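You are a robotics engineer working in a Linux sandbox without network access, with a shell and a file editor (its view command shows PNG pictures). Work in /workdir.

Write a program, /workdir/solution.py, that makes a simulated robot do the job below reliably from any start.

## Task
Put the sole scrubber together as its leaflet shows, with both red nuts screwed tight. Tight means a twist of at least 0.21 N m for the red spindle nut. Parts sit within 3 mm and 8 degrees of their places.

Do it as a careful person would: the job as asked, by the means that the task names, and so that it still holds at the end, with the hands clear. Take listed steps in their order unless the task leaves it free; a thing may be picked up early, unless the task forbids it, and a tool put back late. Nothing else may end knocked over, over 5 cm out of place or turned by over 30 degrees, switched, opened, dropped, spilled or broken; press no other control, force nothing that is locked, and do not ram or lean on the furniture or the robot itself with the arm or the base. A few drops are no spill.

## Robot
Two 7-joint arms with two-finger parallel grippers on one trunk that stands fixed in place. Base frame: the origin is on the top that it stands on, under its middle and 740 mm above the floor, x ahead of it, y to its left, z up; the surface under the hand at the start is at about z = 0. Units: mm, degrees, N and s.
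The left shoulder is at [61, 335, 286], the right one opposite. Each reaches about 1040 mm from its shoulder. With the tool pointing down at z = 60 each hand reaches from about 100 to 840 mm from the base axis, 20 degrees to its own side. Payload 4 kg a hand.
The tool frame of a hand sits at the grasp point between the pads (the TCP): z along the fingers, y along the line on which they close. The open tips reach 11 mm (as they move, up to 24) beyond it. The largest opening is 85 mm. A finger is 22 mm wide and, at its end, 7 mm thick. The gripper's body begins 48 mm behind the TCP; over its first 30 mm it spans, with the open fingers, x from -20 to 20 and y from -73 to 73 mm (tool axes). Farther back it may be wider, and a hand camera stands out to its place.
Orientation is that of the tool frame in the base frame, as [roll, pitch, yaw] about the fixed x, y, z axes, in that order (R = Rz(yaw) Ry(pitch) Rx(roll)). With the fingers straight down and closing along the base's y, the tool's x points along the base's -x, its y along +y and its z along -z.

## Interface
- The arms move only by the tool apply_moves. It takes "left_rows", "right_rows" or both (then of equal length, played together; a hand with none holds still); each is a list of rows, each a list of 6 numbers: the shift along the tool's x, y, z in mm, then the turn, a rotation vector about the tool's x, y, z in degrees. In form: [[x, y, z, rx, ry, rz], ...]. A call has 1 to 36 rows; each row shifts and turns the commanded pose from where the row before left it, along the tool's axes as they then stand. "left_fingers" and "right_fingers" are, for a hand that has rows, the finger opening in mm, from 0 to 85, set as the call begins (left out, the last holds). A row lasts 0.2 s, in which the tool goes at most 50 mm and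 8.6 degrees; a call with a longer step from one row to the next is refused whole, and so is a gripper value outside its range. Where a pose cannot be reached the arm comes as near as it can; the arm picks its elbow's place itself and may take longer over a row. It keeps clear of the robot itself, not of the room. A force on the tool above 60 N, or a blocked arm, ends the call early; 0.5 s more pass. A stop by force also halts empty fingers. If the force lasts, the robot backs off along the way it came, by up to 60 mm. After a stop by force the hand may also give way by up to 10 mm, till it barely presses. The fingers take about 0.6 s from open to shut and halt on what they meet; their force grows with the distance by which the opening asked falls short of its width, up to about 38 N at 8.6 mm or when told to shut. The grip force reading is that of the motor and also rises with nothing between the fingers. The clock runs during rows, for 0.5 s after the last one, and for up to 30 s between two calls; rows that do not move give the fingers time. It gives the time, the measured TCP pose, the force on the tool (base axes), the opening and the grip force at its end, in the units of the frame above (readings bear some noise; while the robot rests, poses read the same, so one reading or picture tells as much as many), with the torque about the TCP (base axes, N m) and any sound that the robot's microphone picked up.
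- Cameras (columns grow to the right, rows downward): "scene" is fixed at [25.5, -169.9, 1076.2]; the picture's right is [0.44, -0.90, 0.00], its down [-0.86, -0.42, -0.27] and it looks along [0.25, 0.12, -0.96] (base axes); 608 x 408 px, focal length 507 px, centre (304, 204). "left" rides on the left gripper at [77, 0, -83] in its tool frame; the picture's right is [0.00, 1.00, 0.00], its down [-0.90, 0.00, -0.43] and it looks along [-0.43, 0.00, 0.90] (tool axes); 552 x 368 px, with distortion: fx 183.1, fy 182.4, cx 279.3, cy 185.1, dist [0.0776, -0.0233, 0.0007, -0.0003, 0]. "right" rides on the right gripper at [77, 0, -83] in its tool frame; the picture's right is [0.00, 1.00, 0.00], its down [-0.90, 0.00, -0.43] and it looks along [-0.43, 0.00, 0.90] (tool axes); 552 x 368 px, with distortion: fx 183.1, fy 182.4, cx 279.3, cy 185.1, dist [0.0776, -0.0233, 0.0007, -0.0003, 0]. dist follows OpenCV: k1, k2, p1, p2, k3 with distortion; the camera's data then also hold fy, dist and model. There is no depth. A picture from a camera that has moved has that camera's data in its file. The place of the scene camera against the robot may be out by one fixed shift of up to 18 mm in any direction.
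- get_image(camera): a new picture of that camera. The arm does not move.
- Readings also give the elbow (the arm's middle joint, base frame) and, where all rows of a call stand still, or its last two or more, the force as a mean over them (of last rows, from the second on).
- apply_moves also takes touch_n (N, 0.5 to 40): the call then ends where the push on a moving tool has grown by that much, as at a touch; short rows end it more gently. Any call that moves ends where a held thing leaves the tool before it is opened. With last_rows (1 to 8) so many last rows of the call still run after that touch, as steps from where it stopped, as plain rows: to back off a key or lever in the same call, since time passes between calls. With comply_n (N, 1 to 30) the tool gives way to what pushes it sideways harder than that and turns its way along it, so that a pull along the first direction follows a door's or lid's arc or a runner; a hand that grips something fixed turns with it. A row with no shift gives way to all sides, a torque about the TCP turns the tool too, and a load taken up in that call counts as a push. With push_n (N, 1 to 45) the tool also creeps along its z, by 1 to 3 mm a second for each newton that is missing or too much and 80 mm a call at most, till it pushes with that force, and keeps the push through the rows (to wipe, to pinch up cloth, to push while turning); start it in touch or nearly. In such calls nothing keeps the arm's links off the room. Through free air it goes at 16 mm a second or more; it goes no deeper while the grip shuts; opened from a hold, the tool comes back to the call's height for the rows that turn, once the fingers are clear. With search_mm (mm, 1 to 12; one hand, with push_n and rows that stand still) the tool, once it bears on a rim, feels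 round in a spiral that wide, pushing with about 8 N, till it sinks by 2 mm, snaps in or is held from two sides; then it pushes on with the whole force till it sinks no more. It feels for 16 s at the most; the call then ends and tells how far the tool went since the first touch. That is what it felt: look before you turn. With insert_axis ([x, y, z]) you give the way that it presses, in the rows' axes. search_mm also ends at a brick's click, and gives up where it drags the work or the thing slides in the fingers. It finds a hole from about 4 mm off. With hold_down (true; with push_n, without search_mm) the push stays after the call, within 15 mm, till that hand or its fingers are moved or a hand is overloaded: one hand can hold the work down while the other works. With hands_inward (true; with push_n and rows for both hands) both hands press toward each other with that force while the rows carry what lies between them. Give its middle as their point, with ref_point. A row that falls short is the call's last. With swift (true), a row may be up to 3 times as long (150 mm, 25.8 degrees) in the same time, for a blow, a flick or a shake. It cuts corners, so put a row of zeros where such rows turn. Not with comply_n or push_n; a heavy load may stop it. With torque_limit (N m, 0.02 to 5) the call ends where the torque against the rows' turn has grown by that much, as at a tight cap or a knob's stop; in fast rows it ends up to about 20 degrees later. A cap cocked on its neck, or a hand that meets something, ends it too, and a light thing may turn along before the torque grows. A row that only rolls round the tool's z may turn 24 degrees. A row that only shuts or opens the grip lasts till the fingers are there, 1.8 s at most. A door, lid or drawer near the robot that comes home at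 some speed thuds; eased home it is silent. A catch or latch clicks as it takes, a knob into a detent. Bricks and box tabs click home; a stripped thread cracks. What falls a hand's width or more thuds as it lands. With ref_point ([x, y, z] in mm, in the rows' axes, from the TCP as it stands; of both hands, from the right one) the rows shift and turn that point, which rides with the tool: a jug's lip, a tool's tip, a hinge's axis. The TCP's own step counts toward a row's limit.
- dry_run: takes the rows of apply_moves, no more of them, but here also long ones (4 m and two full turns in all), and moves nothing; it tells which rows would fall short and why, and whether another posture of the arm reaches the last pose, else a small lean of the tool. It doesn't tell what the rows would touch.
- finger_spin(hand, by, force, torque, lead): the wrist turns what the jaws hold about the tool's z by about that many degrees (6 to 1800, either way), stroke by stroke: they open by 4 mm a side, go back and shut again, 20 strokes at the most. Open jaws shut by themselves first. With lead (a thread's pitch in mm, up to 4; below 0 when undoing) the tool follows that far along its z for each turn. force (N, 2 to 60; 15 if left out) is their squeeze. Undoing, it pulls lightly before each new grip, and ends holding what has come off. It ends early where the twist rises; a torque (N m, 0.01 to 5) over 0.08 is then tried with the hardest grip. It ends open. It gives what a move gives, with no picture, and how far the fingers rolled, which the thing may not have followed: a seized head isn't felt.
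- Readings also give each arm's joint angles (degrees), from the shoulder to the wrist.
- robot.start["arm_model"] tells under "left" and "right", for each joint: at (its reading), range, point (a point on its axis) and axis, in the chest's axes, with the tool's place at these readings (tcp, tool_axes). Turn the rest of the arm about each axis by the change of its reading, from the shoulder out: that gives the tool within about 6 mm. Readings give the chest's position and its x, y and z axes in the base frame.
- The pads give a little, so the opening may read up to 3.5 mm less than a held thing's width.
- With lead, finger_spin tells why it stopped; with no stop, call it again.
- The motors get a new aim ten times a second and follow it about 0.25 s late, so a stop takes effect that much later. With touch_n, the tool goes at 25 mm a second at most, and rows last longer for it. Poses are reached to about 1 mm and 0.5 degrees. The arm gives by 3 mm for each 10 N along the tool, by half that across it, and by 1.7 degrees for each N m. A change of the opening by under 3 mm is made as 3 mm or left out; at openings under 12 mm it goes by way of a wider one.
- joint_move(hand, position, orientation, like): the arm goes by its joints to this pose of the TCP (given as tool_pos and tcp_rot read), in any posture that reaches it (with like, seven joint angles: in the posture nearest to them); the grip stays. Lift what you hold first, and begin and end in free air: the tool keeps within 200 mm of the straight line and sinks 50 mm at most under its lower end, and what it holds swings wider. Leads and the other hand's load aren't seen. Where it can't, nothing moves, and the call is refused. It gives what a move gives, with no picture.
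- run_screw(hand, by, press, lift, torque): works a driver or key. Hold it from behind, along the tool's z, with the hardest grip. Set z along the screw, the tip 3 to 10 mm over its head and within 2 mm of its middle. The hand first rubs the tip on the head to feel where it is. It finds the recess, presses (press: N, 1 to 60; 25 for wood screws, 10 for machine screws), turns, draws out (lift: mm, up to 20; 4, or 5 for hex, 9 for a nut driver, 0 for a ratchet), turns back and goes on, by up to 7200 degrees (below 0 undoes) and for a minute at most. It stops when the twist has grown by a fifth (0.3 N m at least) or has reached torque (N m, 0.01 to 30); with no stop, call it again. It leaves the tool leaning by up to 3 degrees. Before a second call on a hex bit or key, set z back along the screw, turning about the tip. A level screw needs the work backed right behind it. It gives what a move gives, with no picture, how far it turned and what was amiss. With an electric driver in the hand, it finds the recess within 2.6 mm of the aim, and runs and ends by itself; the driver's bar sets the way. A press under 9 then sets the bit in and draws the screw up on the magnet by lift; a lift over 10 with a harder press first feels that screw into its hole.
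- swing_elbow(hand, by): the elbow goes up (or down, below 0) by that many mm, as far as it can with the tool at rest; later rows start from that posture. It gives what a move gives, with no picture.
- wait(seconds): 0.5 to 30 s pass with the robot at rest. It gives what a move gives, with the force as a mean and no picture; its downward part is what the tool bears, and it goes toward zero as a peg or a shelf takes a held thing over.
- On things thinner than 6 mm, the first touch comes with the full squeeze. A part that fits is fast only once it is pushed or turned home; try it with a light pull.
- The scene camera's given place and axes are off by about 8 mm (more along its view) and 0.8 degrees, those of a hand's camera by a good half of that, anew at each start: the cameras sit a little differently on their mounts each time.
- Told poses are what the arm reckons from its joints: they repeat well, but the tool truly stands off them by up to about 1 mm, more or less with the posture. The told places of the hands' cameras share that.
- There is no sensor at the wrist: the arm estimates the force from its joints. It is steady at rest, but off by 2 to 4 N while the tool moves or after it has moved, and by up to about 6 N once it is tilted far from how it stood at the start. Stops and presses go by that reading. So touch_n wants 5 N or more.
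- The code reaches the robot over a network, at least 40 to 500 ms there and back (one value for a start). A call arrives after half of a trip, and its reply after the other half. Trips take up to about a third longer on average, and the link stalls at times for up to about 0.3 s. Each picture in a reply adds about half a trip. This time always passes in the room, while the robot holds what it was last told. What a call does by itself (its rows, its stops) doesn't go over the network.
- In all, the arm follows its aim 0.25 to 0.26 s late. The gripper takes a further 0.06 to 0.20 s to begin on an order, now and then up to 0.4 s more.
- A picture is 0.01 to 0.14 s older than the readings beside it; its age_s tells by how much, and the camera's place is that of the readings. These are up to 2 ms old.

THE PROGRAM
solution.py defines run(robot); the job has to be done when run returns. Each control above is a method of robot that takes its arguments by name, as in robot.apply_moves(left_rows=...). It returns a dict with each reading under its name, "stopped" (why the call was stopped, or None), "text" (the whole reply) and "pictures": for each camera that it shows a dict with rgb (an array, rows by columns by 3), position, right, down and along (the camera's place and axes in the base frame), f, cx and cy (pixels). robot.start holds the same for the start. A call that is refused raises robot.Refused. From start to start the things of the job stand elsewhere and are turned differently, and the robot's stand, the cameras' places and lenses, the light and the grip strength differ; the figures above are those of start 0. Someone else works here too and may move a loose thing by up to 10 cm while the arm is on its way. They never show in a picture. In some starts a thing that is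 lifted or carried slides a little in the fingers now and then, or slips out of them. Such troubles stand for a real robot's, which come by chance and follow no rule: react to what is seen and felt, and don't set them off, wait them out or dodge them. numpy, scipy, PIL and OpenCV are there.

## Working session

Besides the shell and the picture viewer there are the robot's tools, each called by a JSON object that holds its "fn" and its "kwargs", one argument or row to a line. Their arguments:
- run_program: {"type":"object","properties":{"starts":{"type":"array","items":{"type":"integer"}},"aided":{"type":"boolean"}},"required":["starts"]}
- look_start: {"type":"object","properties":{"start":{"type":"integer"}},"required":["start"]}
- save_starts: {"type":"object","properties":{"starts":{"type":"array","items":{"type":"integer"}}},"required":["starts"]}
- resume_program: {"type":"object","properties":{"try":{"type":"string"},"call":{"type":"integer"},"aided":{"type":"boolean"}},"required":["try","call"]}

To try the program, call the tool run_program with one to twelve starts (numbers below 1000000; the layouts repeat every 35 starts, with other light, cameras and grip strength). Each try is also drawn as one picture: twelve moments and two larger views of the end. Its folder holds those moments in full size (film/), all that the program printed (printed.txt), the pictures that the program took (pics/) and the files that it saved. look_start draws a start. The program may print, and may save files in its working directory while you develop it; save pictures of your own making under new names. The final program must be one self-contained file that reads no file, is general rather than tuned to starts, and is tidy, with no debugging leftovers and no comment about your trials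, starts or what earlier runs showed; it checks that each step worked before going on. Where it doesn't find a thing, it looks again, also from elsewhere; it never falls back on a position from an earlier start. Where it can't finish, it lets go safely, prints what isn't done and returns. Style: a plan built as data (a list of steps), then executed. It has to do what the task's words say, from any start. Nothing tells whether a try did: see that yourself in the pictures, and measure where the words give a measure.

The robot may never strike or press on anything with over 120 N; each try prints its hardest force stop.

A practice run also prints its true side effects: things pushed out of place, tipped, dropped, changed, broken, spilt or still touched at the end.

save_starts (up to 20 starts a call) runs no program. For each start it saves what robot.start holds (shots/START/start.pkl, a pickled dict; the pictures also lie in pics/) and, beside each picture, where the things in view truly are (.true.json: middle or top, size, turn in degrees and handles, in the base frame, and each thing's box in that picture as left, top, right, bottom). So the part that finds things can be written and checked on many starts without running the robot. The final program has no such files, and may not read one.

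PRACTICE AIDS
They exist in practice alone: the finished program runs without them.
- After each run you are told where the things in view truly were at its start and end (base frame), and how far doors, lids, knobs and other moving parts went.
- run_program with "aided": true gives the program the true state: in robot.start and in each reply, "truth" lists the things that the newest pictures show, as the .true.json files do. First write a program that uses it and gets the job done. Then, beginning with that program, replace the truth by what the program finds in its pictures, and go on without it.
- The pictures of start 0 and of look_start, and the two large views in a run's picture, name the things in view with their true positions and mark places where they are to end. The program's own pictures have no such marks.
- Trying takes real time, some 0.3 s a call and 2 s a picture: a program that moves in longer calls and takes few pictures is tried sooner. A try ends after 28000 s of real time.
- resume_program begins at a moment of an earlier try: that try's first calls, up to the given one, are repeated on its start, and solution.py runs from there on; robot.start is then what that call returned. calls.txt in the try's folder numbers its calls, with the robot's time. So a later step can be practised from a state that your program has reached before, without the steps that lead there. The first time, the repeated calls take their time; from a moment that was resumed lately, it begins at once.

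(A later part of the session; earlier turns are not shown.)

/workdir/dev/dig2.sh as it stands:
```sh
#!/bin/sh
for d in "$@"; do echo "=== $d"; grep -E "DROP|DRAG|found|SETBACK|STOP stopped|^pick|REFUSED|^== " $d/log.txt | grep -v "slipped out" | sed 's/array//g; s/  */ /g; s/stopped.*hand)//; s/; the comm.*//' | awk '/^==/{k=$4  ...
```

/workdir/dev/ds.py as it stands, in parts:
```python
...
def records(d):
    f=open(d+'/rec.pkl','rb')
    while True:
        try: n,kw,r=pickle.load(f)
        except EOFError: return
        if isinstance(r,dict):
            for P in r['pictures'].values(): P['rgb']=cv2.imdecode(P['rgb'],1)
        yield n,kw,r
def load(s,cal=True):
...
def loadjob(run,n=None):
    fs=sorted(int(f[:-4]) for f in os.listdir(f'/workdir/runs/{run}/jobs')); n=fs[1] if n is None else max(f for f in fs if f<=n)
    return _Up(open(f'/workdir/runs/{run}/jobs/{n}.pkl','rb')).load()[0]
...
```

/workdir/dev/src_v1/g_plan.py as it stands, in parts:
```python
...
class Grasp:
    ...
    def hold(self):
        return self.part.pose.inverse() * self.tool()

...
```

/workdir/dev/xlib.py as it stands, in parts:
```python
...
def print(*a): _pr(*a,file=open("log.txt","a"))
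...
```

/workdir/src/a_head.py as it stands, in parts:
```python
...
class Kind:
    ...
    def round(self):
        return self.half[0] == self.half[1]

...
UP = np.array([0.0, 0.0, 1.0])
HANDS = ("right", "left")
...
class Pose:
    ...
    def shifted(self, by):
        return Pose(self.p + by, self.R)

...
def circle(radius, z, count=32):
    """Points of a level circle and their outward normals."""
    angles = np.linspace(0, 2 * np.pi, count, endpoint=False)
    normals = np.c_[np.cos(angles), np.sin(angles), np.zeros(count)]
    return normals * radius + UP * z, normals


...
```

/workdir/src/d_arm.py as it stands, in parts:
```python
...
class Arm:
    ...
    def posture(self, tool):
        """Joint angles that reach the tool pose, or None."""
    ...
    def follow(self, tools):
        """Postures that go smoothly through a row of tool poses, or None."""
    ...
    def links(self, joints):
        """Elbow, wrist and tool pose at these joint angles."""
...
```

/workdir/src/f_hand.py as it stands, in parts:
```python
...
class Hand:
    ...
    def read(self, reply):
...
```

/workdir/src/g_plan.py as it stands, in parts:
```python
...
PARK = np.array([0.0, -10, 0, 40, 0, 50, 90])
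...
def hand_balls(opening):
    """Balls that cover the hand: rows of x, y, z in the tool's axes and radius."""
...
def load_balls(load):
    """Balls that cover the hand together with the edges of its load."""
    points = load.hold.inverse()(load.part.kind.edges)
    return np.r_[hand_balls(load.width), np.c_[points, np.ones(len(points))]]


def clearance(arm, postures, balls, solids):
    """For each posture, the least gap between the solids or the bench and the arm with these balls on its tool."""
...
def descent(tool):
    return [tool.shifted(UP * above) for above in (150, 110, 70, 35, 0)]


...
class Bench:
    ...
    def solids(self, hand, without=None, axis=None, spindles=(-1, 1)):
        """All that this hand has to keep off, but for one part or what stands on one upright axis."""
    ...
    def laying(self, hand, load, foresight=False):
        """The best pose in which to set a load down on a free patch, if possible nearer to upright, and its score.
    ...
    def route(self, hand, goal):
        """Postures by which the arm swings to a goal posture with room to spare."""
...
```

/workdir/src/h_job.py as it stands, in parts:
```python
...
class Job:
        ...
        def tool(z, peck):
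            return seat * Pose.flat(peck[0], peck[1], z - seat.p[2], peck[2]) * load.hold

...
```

```bash
cd /workdir; sed -n 140,217p src/b_camera.py; sed -n 1,75p src/c_parts.py; cat dev/hooks.py dev/rec.py dev/ds.py; cat dev/x_drop.py dev/x_drop2.py
```

```text
def match_frames(view, housing):
    """Pixels of the deck's four outer frame corners, by matching a drawing of the black frames."""
    cell = 1.5
    xs, ys = np.arange(-105, 105.1, cell), np.arange(-195, 195.1, cell)
    x, y = np.meshgrid(xs[28:-28], ys[28:-28], indexing="ij")
    black = np.hypot(x, np.abs(y) - SPINDLE_Y) < COLLAR_R
    for middle, half_x, half_y in FRAMES:
        outside = np.maximum(np.abs(x) - half_x, np.abs(y - middle) - half_y)
        black |= (outside > -0.5) & (outside < FRAME_WALL + 0.5)
    drawing = cv2.GaussianBlur(black.astype(np.float32), (0, 0), 1.0)
    drawing -= cv2.GaussianBlur(drawing, (0, 0), 5.0)
    shade = -np.log(view.colours()[..., 1] + 0.1)
    best = (-1.0, None)
    for scale, yaw in product(np.arange(0.94, 1.061, 0.015), np.arange(-6, 6.1, 1.5)):
        guess = housing * Pose.flat(0, 0, (DECK_Z + FRAME_Z) / 2, yaw)
        top, seen = view.sample(shade, guess(level_grid(xs * scale, ys * scale, 0.0)))
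        seen = seen.astype(np.float32)
        top = seen * (top - cv2.GaussianBlur(top * seen, (0, 0), 5.0) / (cv2.GaussianBlur(seen, (0, 0), 5.0) + 1e-3))
        _, score, _, (column, row) = cv2.minMaxLoc(cv2.matchTemplate(top, drawing, cv2.TM_CCORR_NORMED))
        if score > best[0]:
            best = (score, guess, scale, np.array([row - 28, column - 28, 0]) * cell)
    _, guess, scale, shift = best
    corners = np.array([[sx * 46.0, sy * 110.0, 0.0] for sx, sy in product((-1, 1), (-1, 1))])
    return corners + UP * (DECK_Z + FRAME_Z) / 2, view.project(guess((corners + shift) * scale))


def frame_edges(view, housing, reach):
    """Outline of the frames and collars against the green deck: model points, pixels, directions."""
    pieces = []
    for middle, half_x, half_y in FRAMES:
        for wall, outward in ((0.0, -1), (FRAME_WALL, 1)):
            points, normals = rectangle(half_x + wall, half_y + wall, 0.0, 5 + wall, 6)
            pieces.append((points + [0, middle, 0], normals * outward))
    for side in (-1, 1):
        points, normals = circle(COLLAR_R, 0.0, 16)
        pieces.append((points + [0, side * SPINDLE_Y, 0], normals))
    points, normals = map(np.concatenate, zip(*pieces))
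    facing = ((housing.inverse()(view.camera.p) - points) * normals).sum(1) > 0
    points[:, 2] = np.where(facing, DECK_Z, FRAME_Z)
    pixels = view.locate(housing(points))
    usable = view.shows(housing(points))
    for side in (-1, 1):
        spindle = view.project(housing(np.linspace([0, side * SPINDLE_Y, DECK_Z], [0, side * SPINDLE_Y, PIN_Z], 30)))
        usable &= np.linalg.norm(pixels[:, None] - spindle, axis=2).min(1) > 9
    points, normals = points[usable], normals[usable]
    found, across, steep = find_edges(view, view.colours()[..., 1].copy(), housing(points), normals @ housing.R.T, reach, 1)
    clear = steep > 0.4 * np.median(steep)
    return points[clear], found[clear], across[clear]


def calibrate(views, housing):
    """Fit the camera's mount and the housing's pose to views from all round.

    Returns the pose and the median misfit in pixels.
    """
    eye = views[0].eye

    def adjust(sights):
        def moved(step):
            return housing * Pose.flat(step[0], step[1], 0, step[2]), eye.mount.nudged(step[3:])

        def misfit(step):
            pose, mount = moved(step)
            return np.concatenate([((view.project(pose(points), view.tool * mount) - found) * across).sum(1)
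                                   for view, (points, found, across) in zip(views, sights)] + [0.05 * step])

        fit = least_squares(misfit, np.zeros(9), loss="soft_l1", f_scale=0.3, max_nfev=25)
        return (*moved(fit.x), np.median(np.abs(fit.fun)))

    matches = [match_frames(view, housing) for view in views]
    housing, eye.mount, error = adjust([(np.repeat(corners, 2, 0), np.repeat(pixels, 2, 0), np.tile(np.eye(2), (4, 1)))
                                        for corners, pixels in matches])
    for reach in (2.0, 1.5, 1.0):
        housing, eye.mount, error = adjust([frame_edges(view, housing, reach) for view in views])
    return housing, error


# ---------------------------------------------------------------- finding the parts

SHIFT, RISE, TILT, TURN = [0, 1], [2], [3, 4], [5]  # what a fit may change, of bench_steps
SEEN = 0.62  # how well the views have to bear out a part


def ramp(values, low, high):
    return np.clip((values - low) / (high - low), 0, 1)


def band(image, inner, outer):
    """Mean of a bench map over a ring round each cell."""
    reach = int(outer / CELL)
    radius = np.hypot(*np.mgrid[-reach:reach + 1, -reach:reach + 1]) * CELL
    kernel = ((radius >= inner) & (radius <= outer)).astype(np.float32)
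    return cv2.filter2D(image, -1, kernel / kernel.sum())


def evidence(view, xs, ys, base):
    """For each kind a map of how much the view speaks for such a part standing there, and a map of what it sees."""
    colours = view.colours()
    flange, seen = view.sample(colours, level_grid(xs, ys, base + KINDS["flange"].height))
    light = tint(flange, "light")
    face = band(light, 10.5, 17) + 1e-3
    blemish = np.sqrt(np.abs(band(light * light, 10.5, 17) / face ** 2 - 1))
    blemish += band(np.abs(tint(flange, "blue")) + np.abs(tint(flange, "green")), 0, 17)
    maps = {"flange": ramp(1 - band(light, 0, 4.5) / face - 2 * blemish, 0.1, 0.35) * ramp(face, 0.4, 0.6)}

    red = ramp(tint(flange, "red"), 0.2, 0.35)
    maps["nut"] = ramp(band(red, 5, 12) - 1.5 * band(red, 20, 28), 0.45, 0.7)

    ring = view.sample(colours, level_grid(xs, ys, base + RING.height))[0]
    light, orange = tint(ring, "light"), ramp(tint(ring, "orange"), 0.15, 0.3)
    hub = ramp(band(orange, 9.5, 13) - band(orange, 18, 25), 0.5, 0.7)
    hub *= ramp(1 - band(light, 0, 4.5) / (band(light, 9.5, 13) + 0.05), 0.2, 0.4)
    blue, bright = ramp(band(tint(ring, "blue"), 18, 25), 0.25, 0.4), ramp(band(light, 18, 25), 0.35, 0.55)
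    maps["blue ring"] = hub * blue
    maps["white ring"] = hub * (1 - blue) * bright
    maps["black ring"] = hub * (1 - blue) * (1 - bright)

    yellow = ramp(tint(colours, "yellow"), 0.25, 0.38)
    smooth = cv2.blur(colours, (3, 3))
    brown = ramp(tint(smooth, "orange"), 0.12, 0.25) * (1 - yellow)
    bristles = brown * ramp(tint(smooth, "light"), 0.45, 0.3)
    for name, layers in (("guard", ((yellow, 5), (yellow, 30), (yellow, 52))), ("brush", ((brown, 8), (bristles, 26)))):
        maps[name] = np.min([view.sample(image, level_grid(xs, ys, base + z))[0] for image, z in layers], 0)
    return maps, band(seen.astype(np.float32), 0, 14) > 0.9


def spot_parts(views, xs, ys, base=0.0):
    """All that looks like a part standing at this height in the area, best first: (name, rough pose)."""
    votes, count = dict.fromkeys(KINDS, 0), 0
    for view in views:
        maps, seen = evidence(view, xs, ys, base)
        count = count + seen
        for name, kind in KINDS.items():
            votes[name] = votes[name] + seen * (cv2.dilate(maps[name], np.ones((3, 3))) if kind.round else maps[name])
    found = []
    for name, kind in KINDS.items():
        share = (votes[name] / np.maximum(count, min(len(views), 4))).astype(np.float32)
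        best, yaws = ((cv2.GaussianBlur(share, (0, 0), 1.0), np.zeros_like(share)) if kind.round else
                      match_oblong(share, CELL, kind.half[0], kind.width / 2 + 1))
        while best.max() > 0.25:
            row, column = np.unravel_index(best.argmax(), best.shape)
            found.append((best.max(), name, Pose.flat(xs[row], ys[column], base, yaws[row, column])))
            best[np.hypot(xs[:, None] - xs[row], ys - ys[column]) < 1.4 * kind.half[0]] = 0
    return [(name, pose) for _, name, pose in sorted(found, key=lambda entry: -entry[0])]


def outline(name):
    """A part's level edges: points and outward normals, their heights on the side toward the camera and
    on the far side (None where there is no edge to go by), the tint that shows them and its outward change."""
    top, hole = KINDS[name.removeprefix("upturned ")].height, rectangle(HOLE_HALF, HOLE_HALF, 0, 2.2, 2)
    if name == "flange":
        return [(hole, top, top, "light", 1)]


# ---- dev hooks
import pickle as _pk, os as _os, sys as _sys, json as _js, io as _io
def _kindof(n):
    for k,v in {'black brush':'black ring','blue brush':'blue ring','white brush':'white ring','flange':'flange','nut':'nut','guard':'guard','sole brush':'brush'}.items():
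        if k in n: return v
def _near(name,p):
    c=[t for t in REC.truth if _kindof(t['name'])==name]
    if not c: return None
    t=min(c,key=lambda t:np.linalg.norm(np.array(t['centre'])-p)); return t['centre'],t['yaw'],t['tilt']
def _wrapm(cls,name,pre=None,post=None):
    f=getattr(cls,name); static=isinstance(cls.__dict__[name],staticmethod)
    def g(*a,**k):
        if pre: pre(*a,**k)
        try: r=f(*a,**k)
        except Setback as e:
            if not getattr(e,'told',0): e.told=1; dbg(f'!! #{REC.n} t={REC.clock} SETBACK in {name}:',e)
            raise
        if post: post(r,*a,**k)
        return r
    setattr(cls,name,staticmethod(g) if static else g)
def _wrapf(name,post):
    f=globals()[name]
    def g(*a,**k):
        r=f(*a,**k); post(r,*a,**k); return r
    globals()[name]=g
class _Pk(_pk.Pickler):
    def persistent_id(s,o):
        if o is REC: return 'REC'
        if isinstance(o,type) and globals().get(o.__name__) is o and o.__module__==Job.__module__: return 'cls:'+o.__name__
class _Up(_pk.Unpickler):
    def persistent_load(s,i): return REC if i=='REC' else globals()[i[4:]]
def _save(job):
    _os.makedirs('jobs',exist_ok=True)
    with open(f'jobs/{REC.n}.pkl','wb') as f: _Pk(f).dump((job,REC.step))
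_wrapm(Job,'attempt',lambda j,*a:setattr(REC,'step',REC.step+1))
_wrapm(Job,'mount',lambda j,n,s:dbg(f'== #{REC.n} t={REC.clock} mount',n,s))
_wrapm(Job,'tighten',lambda j,n,s:dbg(f'== #{REC.n} t={REC.clock} tighten',n,s))
_wrapm(Job,'recover',_save); _wrapm(Job,'travel')
_wrapm(Job,'search',lambda j,p:(setattr(REC,'last',p.lost_at),dbg(f'#{REC.n} search',p.name,p.lost_at)),lambda r,j,p:dbg(f'#{REC.n}  found',p.pose and (p.pose(p.kind.middle),p.pose.R[2],p.pose.R[:,0]),'truth',p.pose and _near(p.name,p.pose.p)))
_wrapm(Job,'look_round',lambda j,p,**k:dbg(f'#{REC.n} look_round',p))
_wrapm(Bench,'choose_drag',None,lambda r,b,p:dbg(f'#{REC.n} DRAG',p.name,p.pose(p.kind.middle),r[0].name,r[1].R[:,2],r[2]))
_wrapf('on_seat',lambda r,v,n,s:r or dbg(f'!! #{REC.n} NOT ON SEAT',n,len(v)))
_wrapm(Job,'set_down',lambda j,h:dbg(f'#{REC.n} set_down'))
_wrapm(Job,'survey',None,lambda r,j:dbg('survey',{h:(P.p,round(P.yaw,2)) for h,P in j.bench.housing.items()},'missing',[p.name for p in j.bench.parts if not p.pose],'solids',len(j.bench.others)))
_wrapm(Job,'update',None,lambda r,j,v,*a:(r and len(v)<20) and dbg('update changed',[(p.name,p.pose and p.pose.p[:2].round()) for p in j.bench.parts if not p.mounted]))
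_wrapm(Job,'pick',lambda j,g:dbg(f'pick {g.hand.name} {g.part.pose.p.round()} up {g.part.pose.R[2].round(1)} axis {g.axis} yaw {g.yaw%360:.0f} lean {g.lean} spare {g.spare} gap {room(g.hand.arm,finely(approach(g.tool())),hand_balls(g.opening),j.bench.solids(g.hand,g.part)):.1f}'))
_wrapm(Job,'take',None,lambda r,g:dbg(f'  held #{REC.n}',g.part.pose.p[:2],round(g.part.pose.yaw,1),'w',g.hand.width,'in tool',g.hand.load.hold.inverse().p,'truth',_near(g.part.name,g.part.pose.p)))
_wrapf('best_approach',lambda r,a,t,*x:np.hypot(*(r[0].p-r[2].p)[:2])>1 and dbg('  slant',r[0].p-r[2].p))
_wrapm(Job,'insert',lambda h,seat:(setattr(REC,'n0',REC.n),setattr(REC,'hz',h.load.hold.p[2]),setattr(REC,'load',h.load)),
       lambda r,h,seat:dbg('  in: calls',REC.n-REC.n0,'foot %.1f slid %.1f'%(REC.foot,REC.load.hold.p[2]-REC.hz),'seat',seat.p,round(seat.yaw),'truth',_near(REC.name,seat.p)))
_wrapm(Hand,'let_go',lambda h:(setattr(REC,'foot',h.foot),setattr(REC,'name',h.load.part.name)))
_wrapm(Bench,'route',None,lambda r,b,h,g:len(r)>1 and dbg('  route',len(r)))
def _ny(h): return [(t['centre'][2],t['yaw']) for t in REC.truth if 'nut' in t['name'] and np.hypot(*(h.tool.p-t['centre'])[:2])<9]
_wrapm(Hand,'stroke',None,lambda r,h,t,a,*x:dbg('  stroke',a,r,'z',h.tool.p[2],'q3',h.joints[2],_ny(h)))
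_wrapf('on_seat',lambda r,v,n,s:n=='nut' and v and dbg('  nut at','%.1f %.2f'%(lambda f:(f[0].p[2],np.median(f[1])))(Silhouettes(v,n).fit(s,RISE)),'want',s.p[2]))


# ---- dev recorder
import pickle as _pk, time as _tm, builtins as _bi, traceback as _tb
_LOG=open('log.txt','a',buffering=1)
def dbg(*a): _bi.print(*a,file=_LOG)
np.set_printoptions(precision=2,suppress=True,linewidth=220)
class _Rec:
    def __init__(s,robot):
        s._r=robot; s.Refused=robot.Refused; s.start=robot.start; s.f=open('rec.pkl','wb'); s.n=0; s.truth=[]; s.clock=0; s.step=-1; s._dump('start',{},robot.start)
    def _dump(s,name,kw,r):
        if isinstance(r,dict):
            r=dict(r); r['pictures']={c:dict(P,rgb=cv2.imencode('.png',P['rgb'])[1]) for c,P in r.get('pictures',{}).items()}
            for c in ('left','right','scene'): r.pop(c,None)
            if r.get('truth'): s.truth=r['truth']
            s.clock=r.get('clock',s.clock)
        _pk.dump((name,kw,r),s.f); s.f.flush()
    def __getattr__(s,name):
        def call(**kw):
            s.n+=1
            try: r=getattr(s._r,name)(**kw)
            except s.Refused as e:
                dbg(f'#{s.n} REFUSED',name,e); s._dump(name,kw,str(e)); raise
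            s._dump(name,kw,r)
            extra=[l for l in r['text'].split('\n') if any(k in l for k in ('sound','leant','heard','thud','crack','microphone'))]
            if (r.get('stopped') and 'as much as was asked' not in r['stopped'] and 'torque grew' not in r['stopped']) or extra: dbg(f'#{s.n} t={s.clock} {name} STOP',r.get('stopped'),extra)
            return r
        return call
_run=run
def _resume():
    """resume.json: list of saved job files; the one whose tool poses match robot.start is used."""
    for f in _js.load(open('/workdir/dev/resume.json')):
        job,step=_Up(open('/workdir/runs/'+f,'rb')).load()
        if all(np.linalg.norm(h.tool.p-REC.start[h.name+'_tool_pos'])<1.0 for h in job.hands): return job,step
def run(robot):
    global REC, Job, PLAN
    REC=_Rec(robot)
    try:
        if robot.start['clock']<1: return _run(REC)
        job,step=_resume(); [p.tries.clear() for p in job.bench.parts]; REC.step=step-1; dbg('resumed at step',step)
        for s in ([('survey',)]+PLAN)[step:step+_js.load(open('/workdir/dev/resume_steps.json'))]:
            t=job.attempt(*s)
            if t: dbg('STOPPED',t); break
    except Exception:
        dbg(_tb.format_exc()); raise
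import pickle,glob,time,sys,os
for f in sorted(glob.glob('/workdir/src/[a-h]_*.py')): exec(compile(open(f).read(),f,'exec'))
np.set_printoptions(precision=2,suppress=True,linewidth=200)
def dbg(*a): print(*a)
def toolpose(r,h): return Pose(np.array(r[h+'_tool_pos'],float),Rotation.from_euler('xyz',r[h+'_tcp_rot'],degrees=True).as_matrix())
def records(d):
    f=open(d+'/rec.pkl','rb')
    while True:
        try: n,kw,r=pickle.load(f)
        except EOFError: return
        if isinstance(r,dict):
            for P in r['pictures'].values(): P['rgb']=cv2.imdecode(P['rgb'],1)
        yield n,kw,r
def load(s,cal=True):
    d=sorted(glob.glob(f'/workdir/runs/01[23]_start{s}'))[-1]; views=[]; T={}
    for n,kw,r in records(d):
        if n=='start': st=r; eyes={h:Eye(r['pictures'][h],toolpose(r,h)) for h in HANDS}
        if not isinstance(r,dict): continue
        if 'left_tool_pos' in r: last=r
        if n=='get_image':
            h=kw['camera']; v=View(eyes[h],r['pictures'][h]['rgb'],toolpose(last,h)); v.hand=h; v.tag='sur' if sum(x.hand==h for x in views)<8 else 'cal'; views.append(v)
        for t in r.get('truth',[]): T[(t['name'],tuple(t['centre']))]=t
    for h in eyes: eyes[h].balance([v for v in views if v.hand==h and v.tag=='sur'])
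    H=None
    if cal:
        fn=f'/workdir/dev/cal{s}.pkl'
        if not os.path.exists(fn):
            H0=spot_housing(views[:8]); out={}
            for h in HANDS:
                H,e=calibrate([v for v in views if v.hand==h and v.tag=='cal'],H0); out[h]=(H.p,H.R,eyes[h].mount.p,eyes[h].mount.R)
            pickle.dump(out,open(fn,'wb'))
        out=pickle.load(open(fn,'rb'))
        for h in HANDS: eyes[h].mount=Pose(*out[h][2:]); H=Pose(*out[h][:2])
    return st,eyes,views,list(T.values()),H

def kindof(n):
    for k,v in {'black brush':'black ring','blue brush':'blue ring','white brush':'white ring','flange':'flange','nut':'nut','guard':'guard','sole brush':'brush'}.items():
        if k in n: return v

def truepose(t):
    k=kindof(t['name']); return Pose.flat(*t['centre'][:2],t['foot_top_z'][0],t['yaw']+(0 if KINDS[k].round else 90))

class _Up(pickle.Unpickler):
    def persistent_load(s,i): return None if i=='REC' else globals()[i[4:]]
def loadjob(run,n=None):
    fs=sorted(int(f[:-4]) for f in os.listdir(f'/workdir/runs/{run}/jobs')); n=fs[1] if n is None else max(f for f in fs if f<=n)
    return _Up(open(f'/workdir/runs/{run}/jobs/{n}.pkl','rb')).load()[0]
def shots(run,job=None):
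    """All pictures of a run as Views with .n .hand .width .grip .truth"""
    job=job or loadjob(run); eyes={h.name:h.eye for h in job.hands}; out=[]
    for i,(n,kw,r) in enumerate(records('/workdir/runs/'+run)):
        if not isinstance(r,dict): continue
        if 'left_tool_pos' in r: last=r
        if n=='get_image':
            h=kw['camera']; v=View(eyes[h],r['pictures'][h]['rgb'],toolpose(last,h)); v.n=i; v.hand=h; v.width=last[h+'_width']; v.grip=last[h+'_grasp_force']
            v.truth=[t for t in r.get('truth',[]) if kindof(t['name'])]; out.append(v)
    return job,out
def loadviews(fn):
    out=[]
    for e,d in pickle.load(open(fn,'rb')):
        eye=Eye.__new__(Eye); eye.__dict__=e; eye.mount=Pose(**e['mount']) if isinstance(e['mount'],dict) else e['mount']
        v=View(eye,d['rgb'],Pose(**d['tool'])); v.__dict__.update({k:x for k,x in d.items() if k not in('tool',)}); out.append(v)
    return out

# ---- experiment: let parts fall on purpose to practise the recovery
PLAN=[s for s in PLAN if s[0]=='mount']
_lower=Job.travel; _done=set()
def _travel(self,hand,tools):
    if hand.load and len(tools)==4 and REC.step not in _done:
        _done.add(REC.step)
        rng=np.random.default_rng(int(abs(hand.tool.p).sum()*1000))
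        if rng.random()<RATE:
            hand.rise(); solids=self.bench.solids(hand,hand.load.part); balls=np.r_[load_balls(hand.load),hand_balls(85)]
            for _ in range(60):
                t=rng.random()**2; p=hand.tool.p*(1-t)+tools[0].p*t; p[2]=max(p[2],170)
                a=Pose(p,hand.tool.R).nudged([0,0,0,*rng.uniform(-25,25,2),0]); d=unit(tools[0].p-p+rng.normal(0,60,3))*[1,1,0]
                b=a.shifted(d*rng.uniform(20,130)).nudged([0,0,0,*rng.uniform(-15,15,2),0])
                if room(hand.arm,[a,b],balls,solids)>20:
                    _lower(self,hand,[a]); dbg(f'#{REC.n} DROP',hand.load.part.name,a.p.round(),(b.p-a.p).round())
                    hand.slide(b,step=35,roll=8,opening=min(hand.load.width+20,85))
    return _lower(self,hand,tools)
Job.travel=_travel
_bail=Job.attempt
def _attempt(self,action,*d):
    t=_bail(self,action,*d)
    if t: dbg('FAILED',action,d,t)
    return t
Job.attempt=_attempt

# ---- experiment: only some steps
_mount=Job.mount
Job.mount=lambda j,n,s: _mount(j,n,s) if n in ONLY else None
```

```bash
cd /workdir; grep -n "no free way" runs/038_start*/log.txt | cut -c1-120 | awk -F: '{print $1}' | sort | uniq -c; ls runs/038_start70/jobs | sort -n | tr '\n' ' '; echo; grep -n -B12 -m1 "no free way" runs/038_start70/log.txt | cut -c1-220; grep -n -B12 -m1 "no free way" runs/038_start79/log.txt | cut -c1-220;  grep -n -B6 -m1 "no free way" runs/038_start71/log.txt | cut -c1-220
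```

```text
     37 runs/038_start70/log.txt
      1 runs/038_start71/log.txt
     13 runs/038_start79/log.txt
0.pkl 64.pkl 81.pkl 145.pkl 164.pkl 205.pkl 280.pkl 
43-#217 search guard [424.04 277.85  72.34]
44-#217 look_round [424.04 277.85  72.34]
45-#227 look_round [465.02 318.76   6.79]
46-#237  found (array([465.08, 318.43,   6.79]), array([-0.  ,  0.99, -0.14]), array([ 0.69, -0.73, -0.  ])) truth ([465.0, 318.0, 7.0], -137.0, 99)
47-#237 DRAG guard [465.08 318.43   6.79] left [ 0.  0. -1.] [-51.96 -30.     0.  ]
48-#248 search guard [439.1  303.43   6.79]
49-#248 look_round [439.1  303.43   6.79]
50-#259 look_round [414.26 289.62   6.79]
51-#269  found (array([414.38, 289.75,   6.79]), array([-0.  ,  0.99, -0.14]), array([ 0.65, -0.76, -0.  ])) truth ([414.0, 290.0, 7.0], -140.0, 99)
52-pick left [438. 310.  11.] up [-0.   1.  -0.1] axis 2 yaw 130 lean -20 spare 16.0 gap 43.8
53-  held #277 [437.35 309.41] -49.7 w 15.9 in tool [ 7.62 -6.01 28.25] truth ([415.0, 291.0, 8.0], -141.0, 96)
54-#280 set_down
55:!! #280 t=848.5 SETBACK in route: there is no free way for the arm
18-  held #123 [238.94 163.38] -87.5 w 15.9 in tool [-12.45   1.73  28.37] truth ([217.0, 163.0, 16.0], 1.0, 113)
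19-#126 set_down
20-#136 search guard [326.93 236.    45.  ]
21-#136 look_round [326.93 236.    45.  ]
22-update changed [('flange', array([ 314., -415.])), ('flange', array([ 165., -144.])), ('brush', array([261.,  31.])), ('black ring', array([394., 141.])), ('black ring', array([ 265., -339.])), ('blue ring', array([48
23-#145 look_round [316.97 256.89  31.  ]
24-#155  found (array([321.95, 241.6 ,  45.  ]), array([-1., -0.,  0.]), array([ 0., -0., -1.])) truth ([323.0, 241.0, 45.0], 60.0, 90)
25-pick left [295. 257.  45.] up [-1. -0.  0.] axis 1 yaw 149 lean -30 spare 16.0 gap 27.7
26-  held #163 [295.55 257.83] 89.3 w 4.1 in tool [-32.02  -0.    40.1 ] truth ([323.0, 242.0, 45.0], 59.0, 90)
27-#166 set_down
28-#176 search guard [ 160. -440.   31.]
29-#176 look_round [ 160. -440.   31.]
30:!! #181 t=499.9 SETBACK in route: there is no free way for the arm
81-#371  found (array([238.48, 281.46,   7.  ]), array([-0.,  0., -1.]), array([ 0.99, -0.12, -0.  ])) truth ([238.0, 282.0, 7.0], 135.0, 180)
82-pick left [238. 281.  14.] up [-0.  0. -1.] axis None yaw 165 lean -30 spare 16.0 gap 34.3
83-  held #379 [238.29 280.95] -14.7 w 30.0 in tool [ 2.1   0.   14.45] truth ([238.0, 281.0, 7.0], 135.0, 180)
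84-#382 set_down
85-#392 search nut [ 158.5 -240.    15. ]
86-#392 look_round [ 158.5 -240.    15. ]
87:!! #397 t=1136.2 SETBACK in route: there is no free way for the arm
```

```bash
cd /workdir; cat > /tmp/r1.py <<'E'
exec(open('/workdir/dev/ds.py').read())
job=loadjob('038_start70',280); b=job.bench
h=[x for x in job.hands if x.load][0]
print(h.name,h.joints,h.tool.p,h.tool.R[:,2],h.load.hold.p,h.load.width,h.arm.shunned)
balls=load_balls(h.load); solids=b.solids(h,h.load.part)
for s in solids:
    g=clearance(h.arm,[h.joints,PARK],balls,[s])
    if g.min()<60: print(type(s).__name__,s.middle,s.top,g)
print(clearance(h.arm,[h.joints,PARK],balls,solids))
P=np.linspace(h.joints,PARK,30)
print(clearance(h.arm,P,balls,solids))
E
python /tmp/r1.py
```

```text
left [17.4 21.3 -1.5 95.2 17.5 77.8 23.5] [432.8 297.3 249.2] [-0.12  0.34 -0.93] [ 2.5  29.15  6.01] 15.0 []
[73.62 99.11]
[ 73.62  87.57  91.8   92.66  93.54  94.43  95.35  96.28  97.19  88.71  78.68  70.14  63.19  57.89  54.32  52.55  49.23  46.86  46.64  48.64  52.95  59.61  68.65  80.12  94.03 101.27 100.84 100.34
  99.76  99.11]
```

```bash
cd /workdir; cat > /tmp/r1.py <<'E'
exec(open('/workdir/dev/ds.py').read())
for run,n in (('038_start70',280),('038_start79',780),('038_start71',400)):
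  job=loadjob(run,n); b=job.bench
  print(run,sorted(int(f[:-4]) for f in os.listdir(f'/workdir/runs/{run}/jobs')))
  for h in job.hands:
    print(h.name,h.joints,h.tool.p,h.tool.R[:,2],h.parked,h.arm.shunned, len(h.trail))
    balls=load_balls(h.load) if h.load else hand_balls(round(h.width)); solids=b.solids(h,h.load and h.load.part)
    for s in solids:
        g=clearance(h.arm,[h.joints,PARK],balls,[s])
        if g.min()<40: print('  ',type(s).__name__,s.middle,s.top,g)
    try: print('  park',b.route(h,PARK))
    except Setback as e: print('  park',e)
E
python /tmp/r1.py; sed -n 55,70p runs/038_start70/log.txt | cut -c1-200; grep -n -A3 -B3  "no free way" runs/038_start79/log.txt | cut -c1-200 | tail -50
```

```text
038_start70 [0, 64, 81, 145, 164, 205, 280]
right [  2.3 -10.1   1.4  40.1   1.1  49.9  89.9] [ 448.8 -329.9 1026.3] [0.98 0.   0.18] True [] 0
  park [array([  0., -10.,   0.,  40.,   0.,  50.,  90.])]
left [17.4 21.3 -1.5 95.2 17.5 77.8 23.5] [432.8 297.3 249.2] [-0.12  0.34 -0.93] False [] 0
  park [array([  0., -10.,   0.,  40.,   0.,  50.,  90.])]
038_start79 [0, 61, 77, 228, 249, 345, 537, 555, 611, 634, 854, 957, 959]
right [ 2.3 -9.8  1.3 39.3  1.1 50.7 89.5] [ 449.2 -329.5 1026.4] [0.99 0.   0.17] True [] 0
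  park [array([  0., -10.,   0.,  40.,   0.,  50.,  90.])]
left [ 45.   31.   -3.2  86.4 -11.4  71.5  38.1] [317.8 -44.7 203.7] [-0.26 -0.04 -0.97] False [] 0
  park [array([  0., -10.,   0.,  40.,   0.,  50.,  90.])]
038_start71 [0, 61, 78, 139, 155, 213, 228, 282, 327, 328, 528, 545, 586, 750]
right [  57.1   54.8    2.7   81.3   33.7   86.3 -146.4] [ 426.8 -107.5  115.6] [ 0.16 -0.78 -0.6 ] False [] 0
   Solid [ 427.55 -155.41    0.  ] 112.0 [  9.82 442.91]
   Solid [428.34 -99.98   0.  ] 143.5 [ -2.06 442.91]
   Solid [428.08  60.02   0.  ] 143.5 [ 37.18 442.91]
   Solid [428.21 -19.98   0.  ] 52.0 [ 37.91 442.91]
  park [array([  55.61,   48.3 ,   -0.  ,   79.72,   35.3 ,   93.8 , -143.1 ]), array([  0., -10.,   0.,  40.,   0.,  50.,  90.])]
left [ 3.  -9.8  1.9 39.5  1.1 50.5 89.7] [ 449.5  329.8 1026. ] [ 0.99 -0.    0.17] True [] 0
  park [array([  0., -10.,   0.,  40.,   0.,  50.,  90.])]
!! #280 t=848.5 SETBACK in route: there is no free way for the arm
#280 set_down
!! #280 t=848.5 SETBACK in route: there is no free way for the arm
#280 set_down
!! #280 t=848.5 SETBACK in route: there is no free way for the arm
#280 set_down
!! #280 t=848.5 SETBACK in route: there is no free way for the arm
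#280 set_down
!! #280 t=848.5 SETBACK in route: there is no free way for the arm
#280 set_down
!! #280 t=848.5 SETBACK in route: there is no free way for the arm
#280 set_down
!! #280 t=848.5 SETBACK in route: there is no free way for the arm
#280 set_down
!! #280 t=848.5 SETBACK in route: there is no free way for the arm
#280 set_down
27-#166 set_down
28-#176 search guard [ 160. -440.   31.]
29-#176 look_round [ 160. -440.   31.]
30:!! #181 t=499.9 SETBACK in route: there is no free way for the arm
31-  route 2
32-update changed [('flange', array([ 314., -415.])), ('flange', array([ 165., -144.])), ('brush', array([261.,  31.])), ('black ring', array([394., 141.])), ('black ring', array([ 265., -339.])), ('b
33-#187 look_round [ 155.75 -441.98   31.  ]
--
165-  route 2
166-#777 search nut [ 520. -440.    7.]
167-#777 look_round [ 520. -440.    7.]
168:!! #778 t=2246.7 SETBACK in route: there is no free way for the arm
169:!! #778 t=2246.7 SETBACK in route: there is no free way for the arm
170:!! #778 t=2246.7 SETBACK in route: there is no free way for the arm
171:!! #778 t=2246.7 SETBACK in route: there is no free way for the arm
172-#778 look_round [ 500. -300.    0.]
173:!! #779 t=2248.2 SETBACK in route: there is no free way for the arm
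174:!! #779 t=2248.2 SETBACK in route: there is no free way for the arm
175:!! #779 t=2248.2 SETBACK in route: there is no free way for the arm
176:!! #779 t=2248.2 SETBACK in route: there is no free way for the arm
177-#779 look_round [ 230. -300.    0.]
178:!! #780 t=2249.7 SETBACK in route: there is no free way for the arm
179:!! #780 t=2249.7 SETBACK in route: there is no free way for the arm
180:!! #780 t=2249.7 SETBACK in route: there is no free way for the arm
181:!! #780 t=2249.7 SETBACK in route: there is no free way for the arm
182-#780 look_round [500.   0.   0.]
183-  route 2
184-#791 look_round [  90. -170.    0.]
```

```bash
cd /workdir; cat > /tmp/r1.py <<'E'
exec(open('/workdir/dev/ds.py').read())
job=loadjob('038_start70',280); b=job.bench
h=job.hands[1]
pose,sc=b.laying(h,h.load,foresight=True); print(pose.p,pose.R,sc)
tools=descent(pose*h.load.hold); P=h.arm.follow(tools); print(P[0],tools[0].p,tools[0].R[:,2])
balls=load_balls(h.load); solids=b.solids(h,h.load.part)
print(clearance(h.arm,[h.joints,P[0]],balls,solids))
L=np.linspace(h.joints,P[0],30)
print(clearance(h.arm,L,balls,solids))
for s in solids:
    g=clearance(h.arm,L,balls,[s])
    if g.min()<30: print('  ',type(s).__name__,s.middle,s.top,g.min())
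print(np.array([h.arm.links(q)[2].p for q in L[::3]]))
E
python /tmp/r1.py; python dev/calls.py 038_start79 770 781
```

```text
[160. -97.  45.] [[-0. -1. -0.]
 [-0.  0. -1.]
 [ 1.  0. -0.]] -10.180812477472436
[ 116.94   48.18    0.     98.63   57.02   86.95 -150.75] [ 130.85 -103.01  197.5 ] [ 0.94  0.   -0.34]
[73.62 10.89]
[ 73.62  75.49  79.35  85.91  87.64  87.07  86.43  77.98  64.91  52.09  39.81  28.87  23.21  24.11  31.99  45.15  57.19  52.65  34.43  15.9   -2.3  -21.28 -40.89 -57.39 -72.32 -66.34 -48.62 -28.41
  -7.93  10.89]
   Solid [428.05  60.16   0.  ] 143.5 23.209137996862758
   Solid [0. 0. 0.] 1100 -72.31770130534802
[[433.9  298.47 249.48]
 [427.14 254.24 238.39]
 [416.62 209.92 229.19]
 [401.89 165.23 221.68]
 [382.17 120.09 215.68]
 [356.49  74.81 210.93]
 [323.75  30.13 207.18]
 [282.95 -12.68 204.16]
 [233.38 -51.85 201.59]
 [174.78 -85.21 199.17]]
770 dry_run every row is in reach
771 t=2231.6 apply l 5 {'touch_n': 10} p [ 504.8 -431.5   35. ] r [180. -50. -30.] w 29.2 g 28.8 F [0.6 0.3 0.7]   
772 t=2234.4 apply l 12 {'touch_n': 6} p [ 505.1 -431.9   23.2] r [-180.  -50.  -30.] w 29.2 g 29.3 F [0.4 0.6 1.3]  stopped in row 11 (left hand): the force on the tool changed by as muc 
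773 t=2235.6 apply l 1 {'left_fingers': 40.0} p [ 505.1 -431.8   22.9] r [-180.  -50.  -30.] w 40.0 g 0.0 F [0.7 0.7 0.3]   
774 t=2237.4 apply l 1 {'touch_n': 20} p [ 505.9 -431.2   50.9] r [180. -50. -30.] w 40.0 g 0.1 F [ 1.2  0.2 -1.5]   
775 t=2239.5 apply l 2 {'touch_n': 20} p [ 505.5 -431.5   85.4] r [180. -50. -30.] w 40.0 g 0.2 F [-0.3  0.8 -0.9]   
776 t=2241.9 apply l 2 {'touch_n': 20} p [ 505.5 -431.5  125.6] r [180. -50. -30.] w 40.0 g 0.0 F [-0.1 -0.3  0.2]   
777 t=2244.2 apply l 2 {'touch_n': 20} p [ 505.  -431.2  165.2] r [180. -50. -30.] w 40.0 g 0.0 F [-0.7 -0.3 -2. ]   
778 t=2246.7 apply r 1 {'right_fingers': 85.0} p [ 448.4 -330.  1026.8] r [80.  0. 90.] w 85.1 g 0.1 F [ 1.8  3.  -0.1]   
779 t=2248.2 apply r 1 {'right_fingers': 85.0} p [ 448.6 -330.  1026.6] r [80.  0. 90.] w 85.1 g 0.0 F [ 1.8  2.8 -0.1]   
780 t=2249.7 apply r 1 {'right_fingers': 85.0} p [ 448.7 -330.  1026.6] r [80.  0. 90.] w 85.1 g 0.0 F [ 1.9  3.  -0.1]   
781 t=2251.8 apply l 1 {'left_fingers': 85.0} p [ 505.  -431.3  165.2] r [180. -50. -30.] w 84.7 g 0.0 F [-0.7 -0.5 -1.7]   
```

```bash
cd /workdir; cat > /tmp/r1.py <<'E'
exec(open('/workdir/dev/ds.py').read())
job=loadjob('038_start79',780); b=job.bench
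h=job.hands[1]
for i,(n,kw,r) in enumerate(records('/workdir/runs/038_start79')):
    if 760<=i<=770 and n=='joint_move': print(i,r['left_joint angles'],r['left_tool_pos'])
    if i==777: h.read(r); break
h.load=None
balls=hand_balls(40); solids=b.solids(h)
print(h.joints,clearance(h.arm,[h.joints,PARK],balls,solids))
L=np.linspace(h.joints,PARK,30)
print(clearance(h.arm,L,balls,solids))
for s in solids:
    g=clearance(h.arm,L,balls,[s])
    if g.min()<30: print('  ',type(s).__name__,s.middle,s.top,g.min())
print(np.array([h.arm.links(q)[2].p for q in L[::3]]))
shifts = [UP * 70, UP * 160, *circle(110, 90, 8)[0]]
print([h.arm.posture(h.arm.links(h.joints)[2].shifted(by)) for by in shifts])
E
python /tmp/r1.py
```

```text
768 [45.4, 42.6, 1.3, 54.5, 14.4, 85.0, -33.7] [531.7, -26.9, 257.5]
769 [70.2, 66.2, 2.3, 40.7, 45.2, 40.6, -66.8] [504.8, -431.5, 165.3]
[ 70.1  66.2   2.1  40.7  45.4  40.6 -66.9] [75.55 99.1 ]
[ 75.55  79.69  79.87  76.85  51.66  28.33   7.05 -12.04 -28.78 -43.04 -54.71 -63.7  -69.9  -73.27 -73.76 -71.33 -65.99 -57.75 -46.64 -33.09 -16.78   2.22  23.79  47.8   74.08 102.28 102.15 101.57
 100.55  99.1 ]
   Wall [1700.    0.    0.] 3000.0 -73.75633142969332
[[ 506.1  -430.91  165.75]
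 [ 590.41 -376.56  272.17]
 [ 659.82 -303.3   378.2 ]
 [ 709.91 -215.29  482.5 ]
 [ 737.35 -117.61  583.67]
 [ 740.07  -16.07  680.29]
 [ 717.44   83.13  770.86]
 [ 670.38  173.71  853.85]
 [ 601.37  249.7   927.72]
 [ 514.41  305.83  990.92]]
[array([ 69.47,  62.85,   0.  ,  35.1 ,  41.35,  47.54, -58.73]), None, None, array([ 60.59,  54.56,   0.  ,  49.33,  40.02,  37.35, -54.66]), array([ 65.69,  44.98,   0.  ,  69.27,  53.63,  33.75, -73.37]), array([ 73.92,  45.43,   0.  ,  68.35,  55.56,  40.16, -79.98]), array([ 78.51,  55.87,   0.  ,  46.53,  47.97,  50.65, -71.25]), None, None, None]
```

```bash
cd /workdir; cat > /tmp/r2.py <<'E'
exec(open('/workdir/dev/ds.py').read())
import pickle
def recs(d):
    f=open(d+'/rec.pkl','rb')
    while True:
        try: yield pickle.load(f)
        except EOFError: return
for d in sorted(glob.glob('/workdir/runs/038_*')):
    out={}
    for n,kw,r in recs(d):
        if n=='apply_moves' and isinstance(r,dict):
            for h in HANDS:
                if h+'_fingers' in kw and r[h+'_grasp_force']>8: out.setdefault((h[0],round(kw[h+'_fingers']),round(r[h+'_width'])),[]).append(r[h+'_grasp_force'])
    print(d[-8:],{k:round(float(np.mean(v))) for k,v in sorted(out.items())})
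for d in sorted(glob.glob('/workdir/runs/03[345]_*')):
    m={h:[] for h in HANDS}
    for n,kw,r in recs(d):
        if isinstance(r,dict) and 'left_joint angles' in r:
            for h in HANDS: m[h].append(r[h+'_joint angles'][0])
    print(d[-11:],{h:(min(v),max(v)) for h,v in m.items()})
E
python /tmp/r2.py
```

```text
_start70 {('l', 0, 0): 23, ('l', 0, 4): 24, ('l', 3, 16): 28, ('r', 0, 4): 24}
_start71 {('l', 0, 4): 37, ('l', 17, 29): 41, ('l', 17, 30): 41, ('r', 0, 0): 32, ('r', 17, 29): 41, ('r', 17, 30): 41}
_start72 {('l', 0, 0): 24, ('l', 0, 4): 26, ('l', 3, 16): 30, ('l', 17, 29): 30, ('l', 17, 30): 30, ('r', 0, 0): 24, ('r', 0, 4): 26, ('r', 3, 16): 29, ('r', 17, 29): 30, ('r', 17, 30): 30}
_start73 {('l', 0, 0): 28, ('l', 0, 4): 33, ('r', 0, 0): 27}
_start74 {('l', 0, 0): 24, ('l', 0, 4): 25, ('l', 3, 4): 25, ('l', 3, 16): 29, ('l', 17, 29): 29, ('l', 17, 30): 29, ('r', 0, 4): 25, ('r', 2, 14): 29, ('r', 3, 4): 26, ('r', 3, 16): 29, ('r', 17, 29): 29, ('r', 17, 30): 29}
_start75 {('l', 0, 4): 17, ('l', 3, 16): 21, ('l', 17, 29): 21, ('l', 17, 30): 20, ('r', 0, 4): 17, ('r', 3, 16): 21, ('r', 17, 29): 21, ('r', 17, 30): 21}
_start76 {('l', 0, 4): 30, ('l', 3, 16): 34, ('l', 17, 30): 34, ('r', 0, 4): 30, ('r', 3, 16): 34, ('r', 17, 29): 34, ('r', 17, 30): 34}
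_start77 {('l', 0, 4): 39, ('r', 0, 0): 35, ('r', 0, 4): 39, ('r', 2, 14): 43, ('r', 3, 16): 43, ('r', 17, 29): 43, ('r', 17, 30): 43}
_start78 {('l', 0, 4): 32, ('l', 17, 29): 36, ('l', 17, 30): 35, ('r', 0, 4): 32, ('r', 3, 16): 36, ('r', 17, 30): 36}
_start79 {('l', 0, 4): 25, ('l', 3, 16): 29, ('l', 17, 29): 28, ('l', 17, 30): 28, ('r', 0, 4): 25, ('r', 2, 14): 29, ('r', 3, 16): 29, ('r', 17, 29): 29, ('r', 17, 30): 29}
/033_start1 {'right': (-128.8, 77.1), 'left': (-0.4, 75.2)}
033_start10 {'right': (-51.6, 78.2), 'left': (2.0, 75.9)}
033_start11 {'right': (-10.3, 76.2), 'left': (-1.5, 75.3)}
033_start14 {'right': (-56.1, 77.6), 'left': (0.9, 79.9)}
033_start17 {'right': (-15.7, 75.7), 'left': (0.9, 80.7)}
/033_start2 {'right': (-127.7, 83.6), 'left': (-1.1, 76.4)}
/033_start3 {'right': (-24.3, 72.5), 'left': (1.5, 75.4)}
/033_start4 {'right': (-54.4, 80.9), 'left': (0.9, 77.4)}
033_start43 {'right': (-48.3, 78.4), 'left': (1.0, 77.8)}
/033_start5 {'right': (-16.1, 77.2), 'left': (-1.8, 79.4)}
/033_start7 {'right': (-28.7, 75.8), 'left': (-2.9, 78.9)}
/033_start8 {'right': (-46.3, 78.1), 'left': (1.8, 77.8)}Traceback (most recent call last):
  File "/tmp/r2.py", line 17, in <module>
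    for n,kw,r in recs(d):
                  ~~~~^^^
  File "/tmp/r2.py", line 4, in recs
    f=open(d+'/rec.pkl','rb')
FileNotFoundError: [Errno 2] No such file or directory: '/workdir/runs/034_start3/rec.pkl'
```

```bash
cd /workdir; N=30 dev/dig2.sh runs/038_start73 | cut -c1-200 | head -60; python dev/calls.py 038_start73 196 216 | cut -c1-220
```

```text
=== runs/038_start73
== #64 t=130.1 mount guard -1
pick left [ 269. -225. 0.] up [0. 0. 1.] axis 1 yaw 170 lean 0 spare 16.0 gap 68.0
#79 DROP guard [ 376. -178. 235.] [ 63. -42. 0.]
#115 found (([ 394.34, -286.34, 15.11]), ([-0. , 0.99, -0.14]), ([-0.87, -0.49, -0. ])) truth ([395.0, -288.0, 14.0], 120.0, 80)
pick right [ 409. -313. 19.] up [-0. 1. -0.1] axis 2 yaw 209 lean -20 spare 16.0 gap 6.1
!! #124 t=330.3 SETBACK in take: the fingers did not close well on the guard
#158 found (([ 394.33, -286.38, 17.74]), ([-0. , 0.99, -0.14]), ([-0.87, -0.49, -0. ])) truth ([395.0, -288.0, 14.0], 120.0, 80)
pick left [ 410. -313. 22.] up [-0. 1. -0.1] axis 2 yaw 210 lean -20 spare 16.0 gap 8.7
!! #171 t=480.2 SETBACK in take: the fingers did not close well on the guard
#208 found (([ 394.6 , -286.47, 18.26]), ([-0. , 0.99, -0.14]), ([-0.87, -0.49, -0. ])) truth ([395.0, -288.0, 14.0], 120.0, 80)
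#208 DRAG guard [ 394.6 -286.47 18.26] right [ 0. 0. -1.] [-103.92 60. 0. ]
#238 found (([ 393.89, -286.43, 16.04]), ([-0. , 0.99, -0.14]), ([-0.87, -0.49, -0. ])) truth ([395.0, -288.0, 13.0], 120.0, 82)
pick right [ 409. -313. 20.] up [-0. 1. -0.1] axis 2 yaw 210 lean -20 spare 16.0 gap 7.0
!! #247 t=735.0 SETBACK in take: the fingers did not close well on the guard
#281 found (([ 394.27, -286.29, 17.81]), ([ 0. , 0.99, -0.14]), ([-0.87, -0.49, 0. ])) truth ([395.0, -288.0, 13.0], 120.0, 82)
pick left [ 409. -313. 22.] up [ 0. 1. -0.1] axis 2 yaw 210 lean -20 spare 16.0 gap 8.8
!! #294 t=883.6 SETBACK in take: the fingers did not close well on the guard
#331 found (([ 394.35, -286.37, 17.54]), ([ 0. , 0.99, -0.14]), ([-0.87, -0.49, 0. ])) truth ([395.0, -288.0, 13.0], 120.0, 82)
pick left [ 409. -313. 22.] up [ 0. 1. -0.1] axis 2 yaw 29 lean -20 spare 16.0 gap 8.5
!! #344 t=1034.6 SETBACK in take: the fingers did not close well on the guard
#381 found (([ 394.34, -286.31, 17.38]), ([-0. , 0.99, -0.14]), ([-0.87, -0.49, -0. ])) truth ([395.0, -288.0, 13.0], 120.0, 82)
#381 DRAG guard [ 394.34 -286.31 17.38] left [ 0.09 -0.15 -0.98] [-115.91 31.06 0. ]
#416 found (([ 393.65, -286.45, 15.94]), ([ 0. , 0.99, -0.14]), ([-0.87, -0.49, 0. ])) truth ([395.0, -288.0, 13.0], 120.0, 82)
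pick right [ 409. -313. 20.] up [ 0. 1. -0.1] axis 2 yaw 209 lean -20 spare 16.0 gap 6.9
!! #425 t=1291.9 SETBACK in take: the fingers did not close well on the guard
#459 found (([ 394.28, -286.3 , 17.47]), ([ 0. , 0.99, -0.14]), ([-0.87, -0.49, 0. ])) truth ([395.0, -288.0, 13.0], 120.0, 82)
pick left [ 409. -313. 22.] up [ 0. 1. -0.1] axis 2 yaw 209 lean -20 spare 16.0 gap 8.4
!! #472 t=1443.8 SETBACK in take: the fingers did not close well on the guard
#509 found (([ 394.03, -286.06, 17.63]), ([ 0. , 0.99, -0.14]), ([-0.87, -0.49, 0. ])) truth ([395.0, -288.0, 13.0], 120.0, 82)
pick left [ 409. -313. 22.] up [ 0. 1. -0.1] axis 2 yaw 30 lean -20 spare 16.0 gap 8.6
196 image right []
197 t=566.4 joint r   p [ 409.4 -342.9  200. ] r [180.   0.  90.] w 85.2 g 0.1 F [0.7 0.9 1.1] q [ -4.  13.  -2. 113.   1.  53.  91.]  
198 image right []
199 t=575.0 apply r 1 {'right_fingers': 85.0} p [ 409.4 -342.8  200. ] r [180.   0.  90.] w 85.2 g 0.2 F [0.8 0.8 1. ]   
200 t=578.0 joint r   p [ 343.7 -259.6  200.3] r [180.  -0. 150.] w 85.2 g 0.1 F [0.3 2.2 1.8] q [ 10.   6.  -4. 122.   0.  52. 136.]  
201 image right []
202 t=584.7 joint r   p [ 373.7 -300.7  200.1] r [-180.   -0.   30.] w 85.2 g 0.0 F [0.4 1.  1.1] q [  6.   9.   2. 119.  -1.  52.  26.]  
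203 t=591.2 joint r   p [ 395.7 -349.   200. ] r [-180.    0.  -90.] w 85.2 g 0.0 F [0.  0.9 1.4] q [ -3.  12.   1. 115.  -0.  53. -86.]  
204 image right []
205 t=596.4 joint r   p [ 455.7 -289.   200.1] r [-180.    0.    0.] w 85.2 g 0.0 F [ 1.8 -0.3  1.2] q [  5.  19.  -1. 105.   0.  56.  -6.]  
206 image right []
207 t=601.5 joint r   p [ 396.1 -228.6  200.2] r [180.   0.  90.] w 85.2 g 0.0 F [1.9 0.1 1.2] q [ 14.  14.  -4. 113.   1.  54.  72.]  
208 image right []
209 t=610.5 apply r 1 {'right_fingers': 0.0} p [ 396.2 -228.6  200. ] r [180.   0.  90.] w 0.0 g 26.6 F [1.9 0.2 1.3]   
210 t=615.4 joint r   p [ 394.5 -286.6  205.8] r [-180.    0.    0.] w 0.0 g 27.1 F [0.6 0.4 1.2] q [  8.  11.   1. 114.  -0.  55.  -6.]  
211 dry_run every row is in reach
212 t=620.7 apply r 4 {'touch_n': 10} p [ 394.1 -286.3   92.5] r [-180.    0.    0.] w 0.0 g 26.5 F [0.2 0.2 2.1]   
213 t=622.4 apply r 1 {'touch_n': 10} p [ 394.4 -285.9   67.5] r [-180.    0.    0.] w 0.0 g 27.2 F [ 1.5 -0.6  1.9]   
214 t=627.3 apply r 21 {'touch_n': 6} p [ 395.  -286.3   40.3] r [-180.    0.    0.] w 0.0 g 27.2 F [-0.1  0.1  6.3]   
215 t=629.1 apply r 2 {'touch_n': 20} p [ 394.8 -287.1   68.9] r [-180.    0.    0.] w 0.0 g 26.3 F [ 2.3 -0.5  1.4]   
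216 t=630.8 apply r 1 {'touch_n': 20} p [ 394.9 -286.9   93.6] r [-180.    0.    0.] w 0.0 g 26.8 F [0.8 0.1 1.1]   
```

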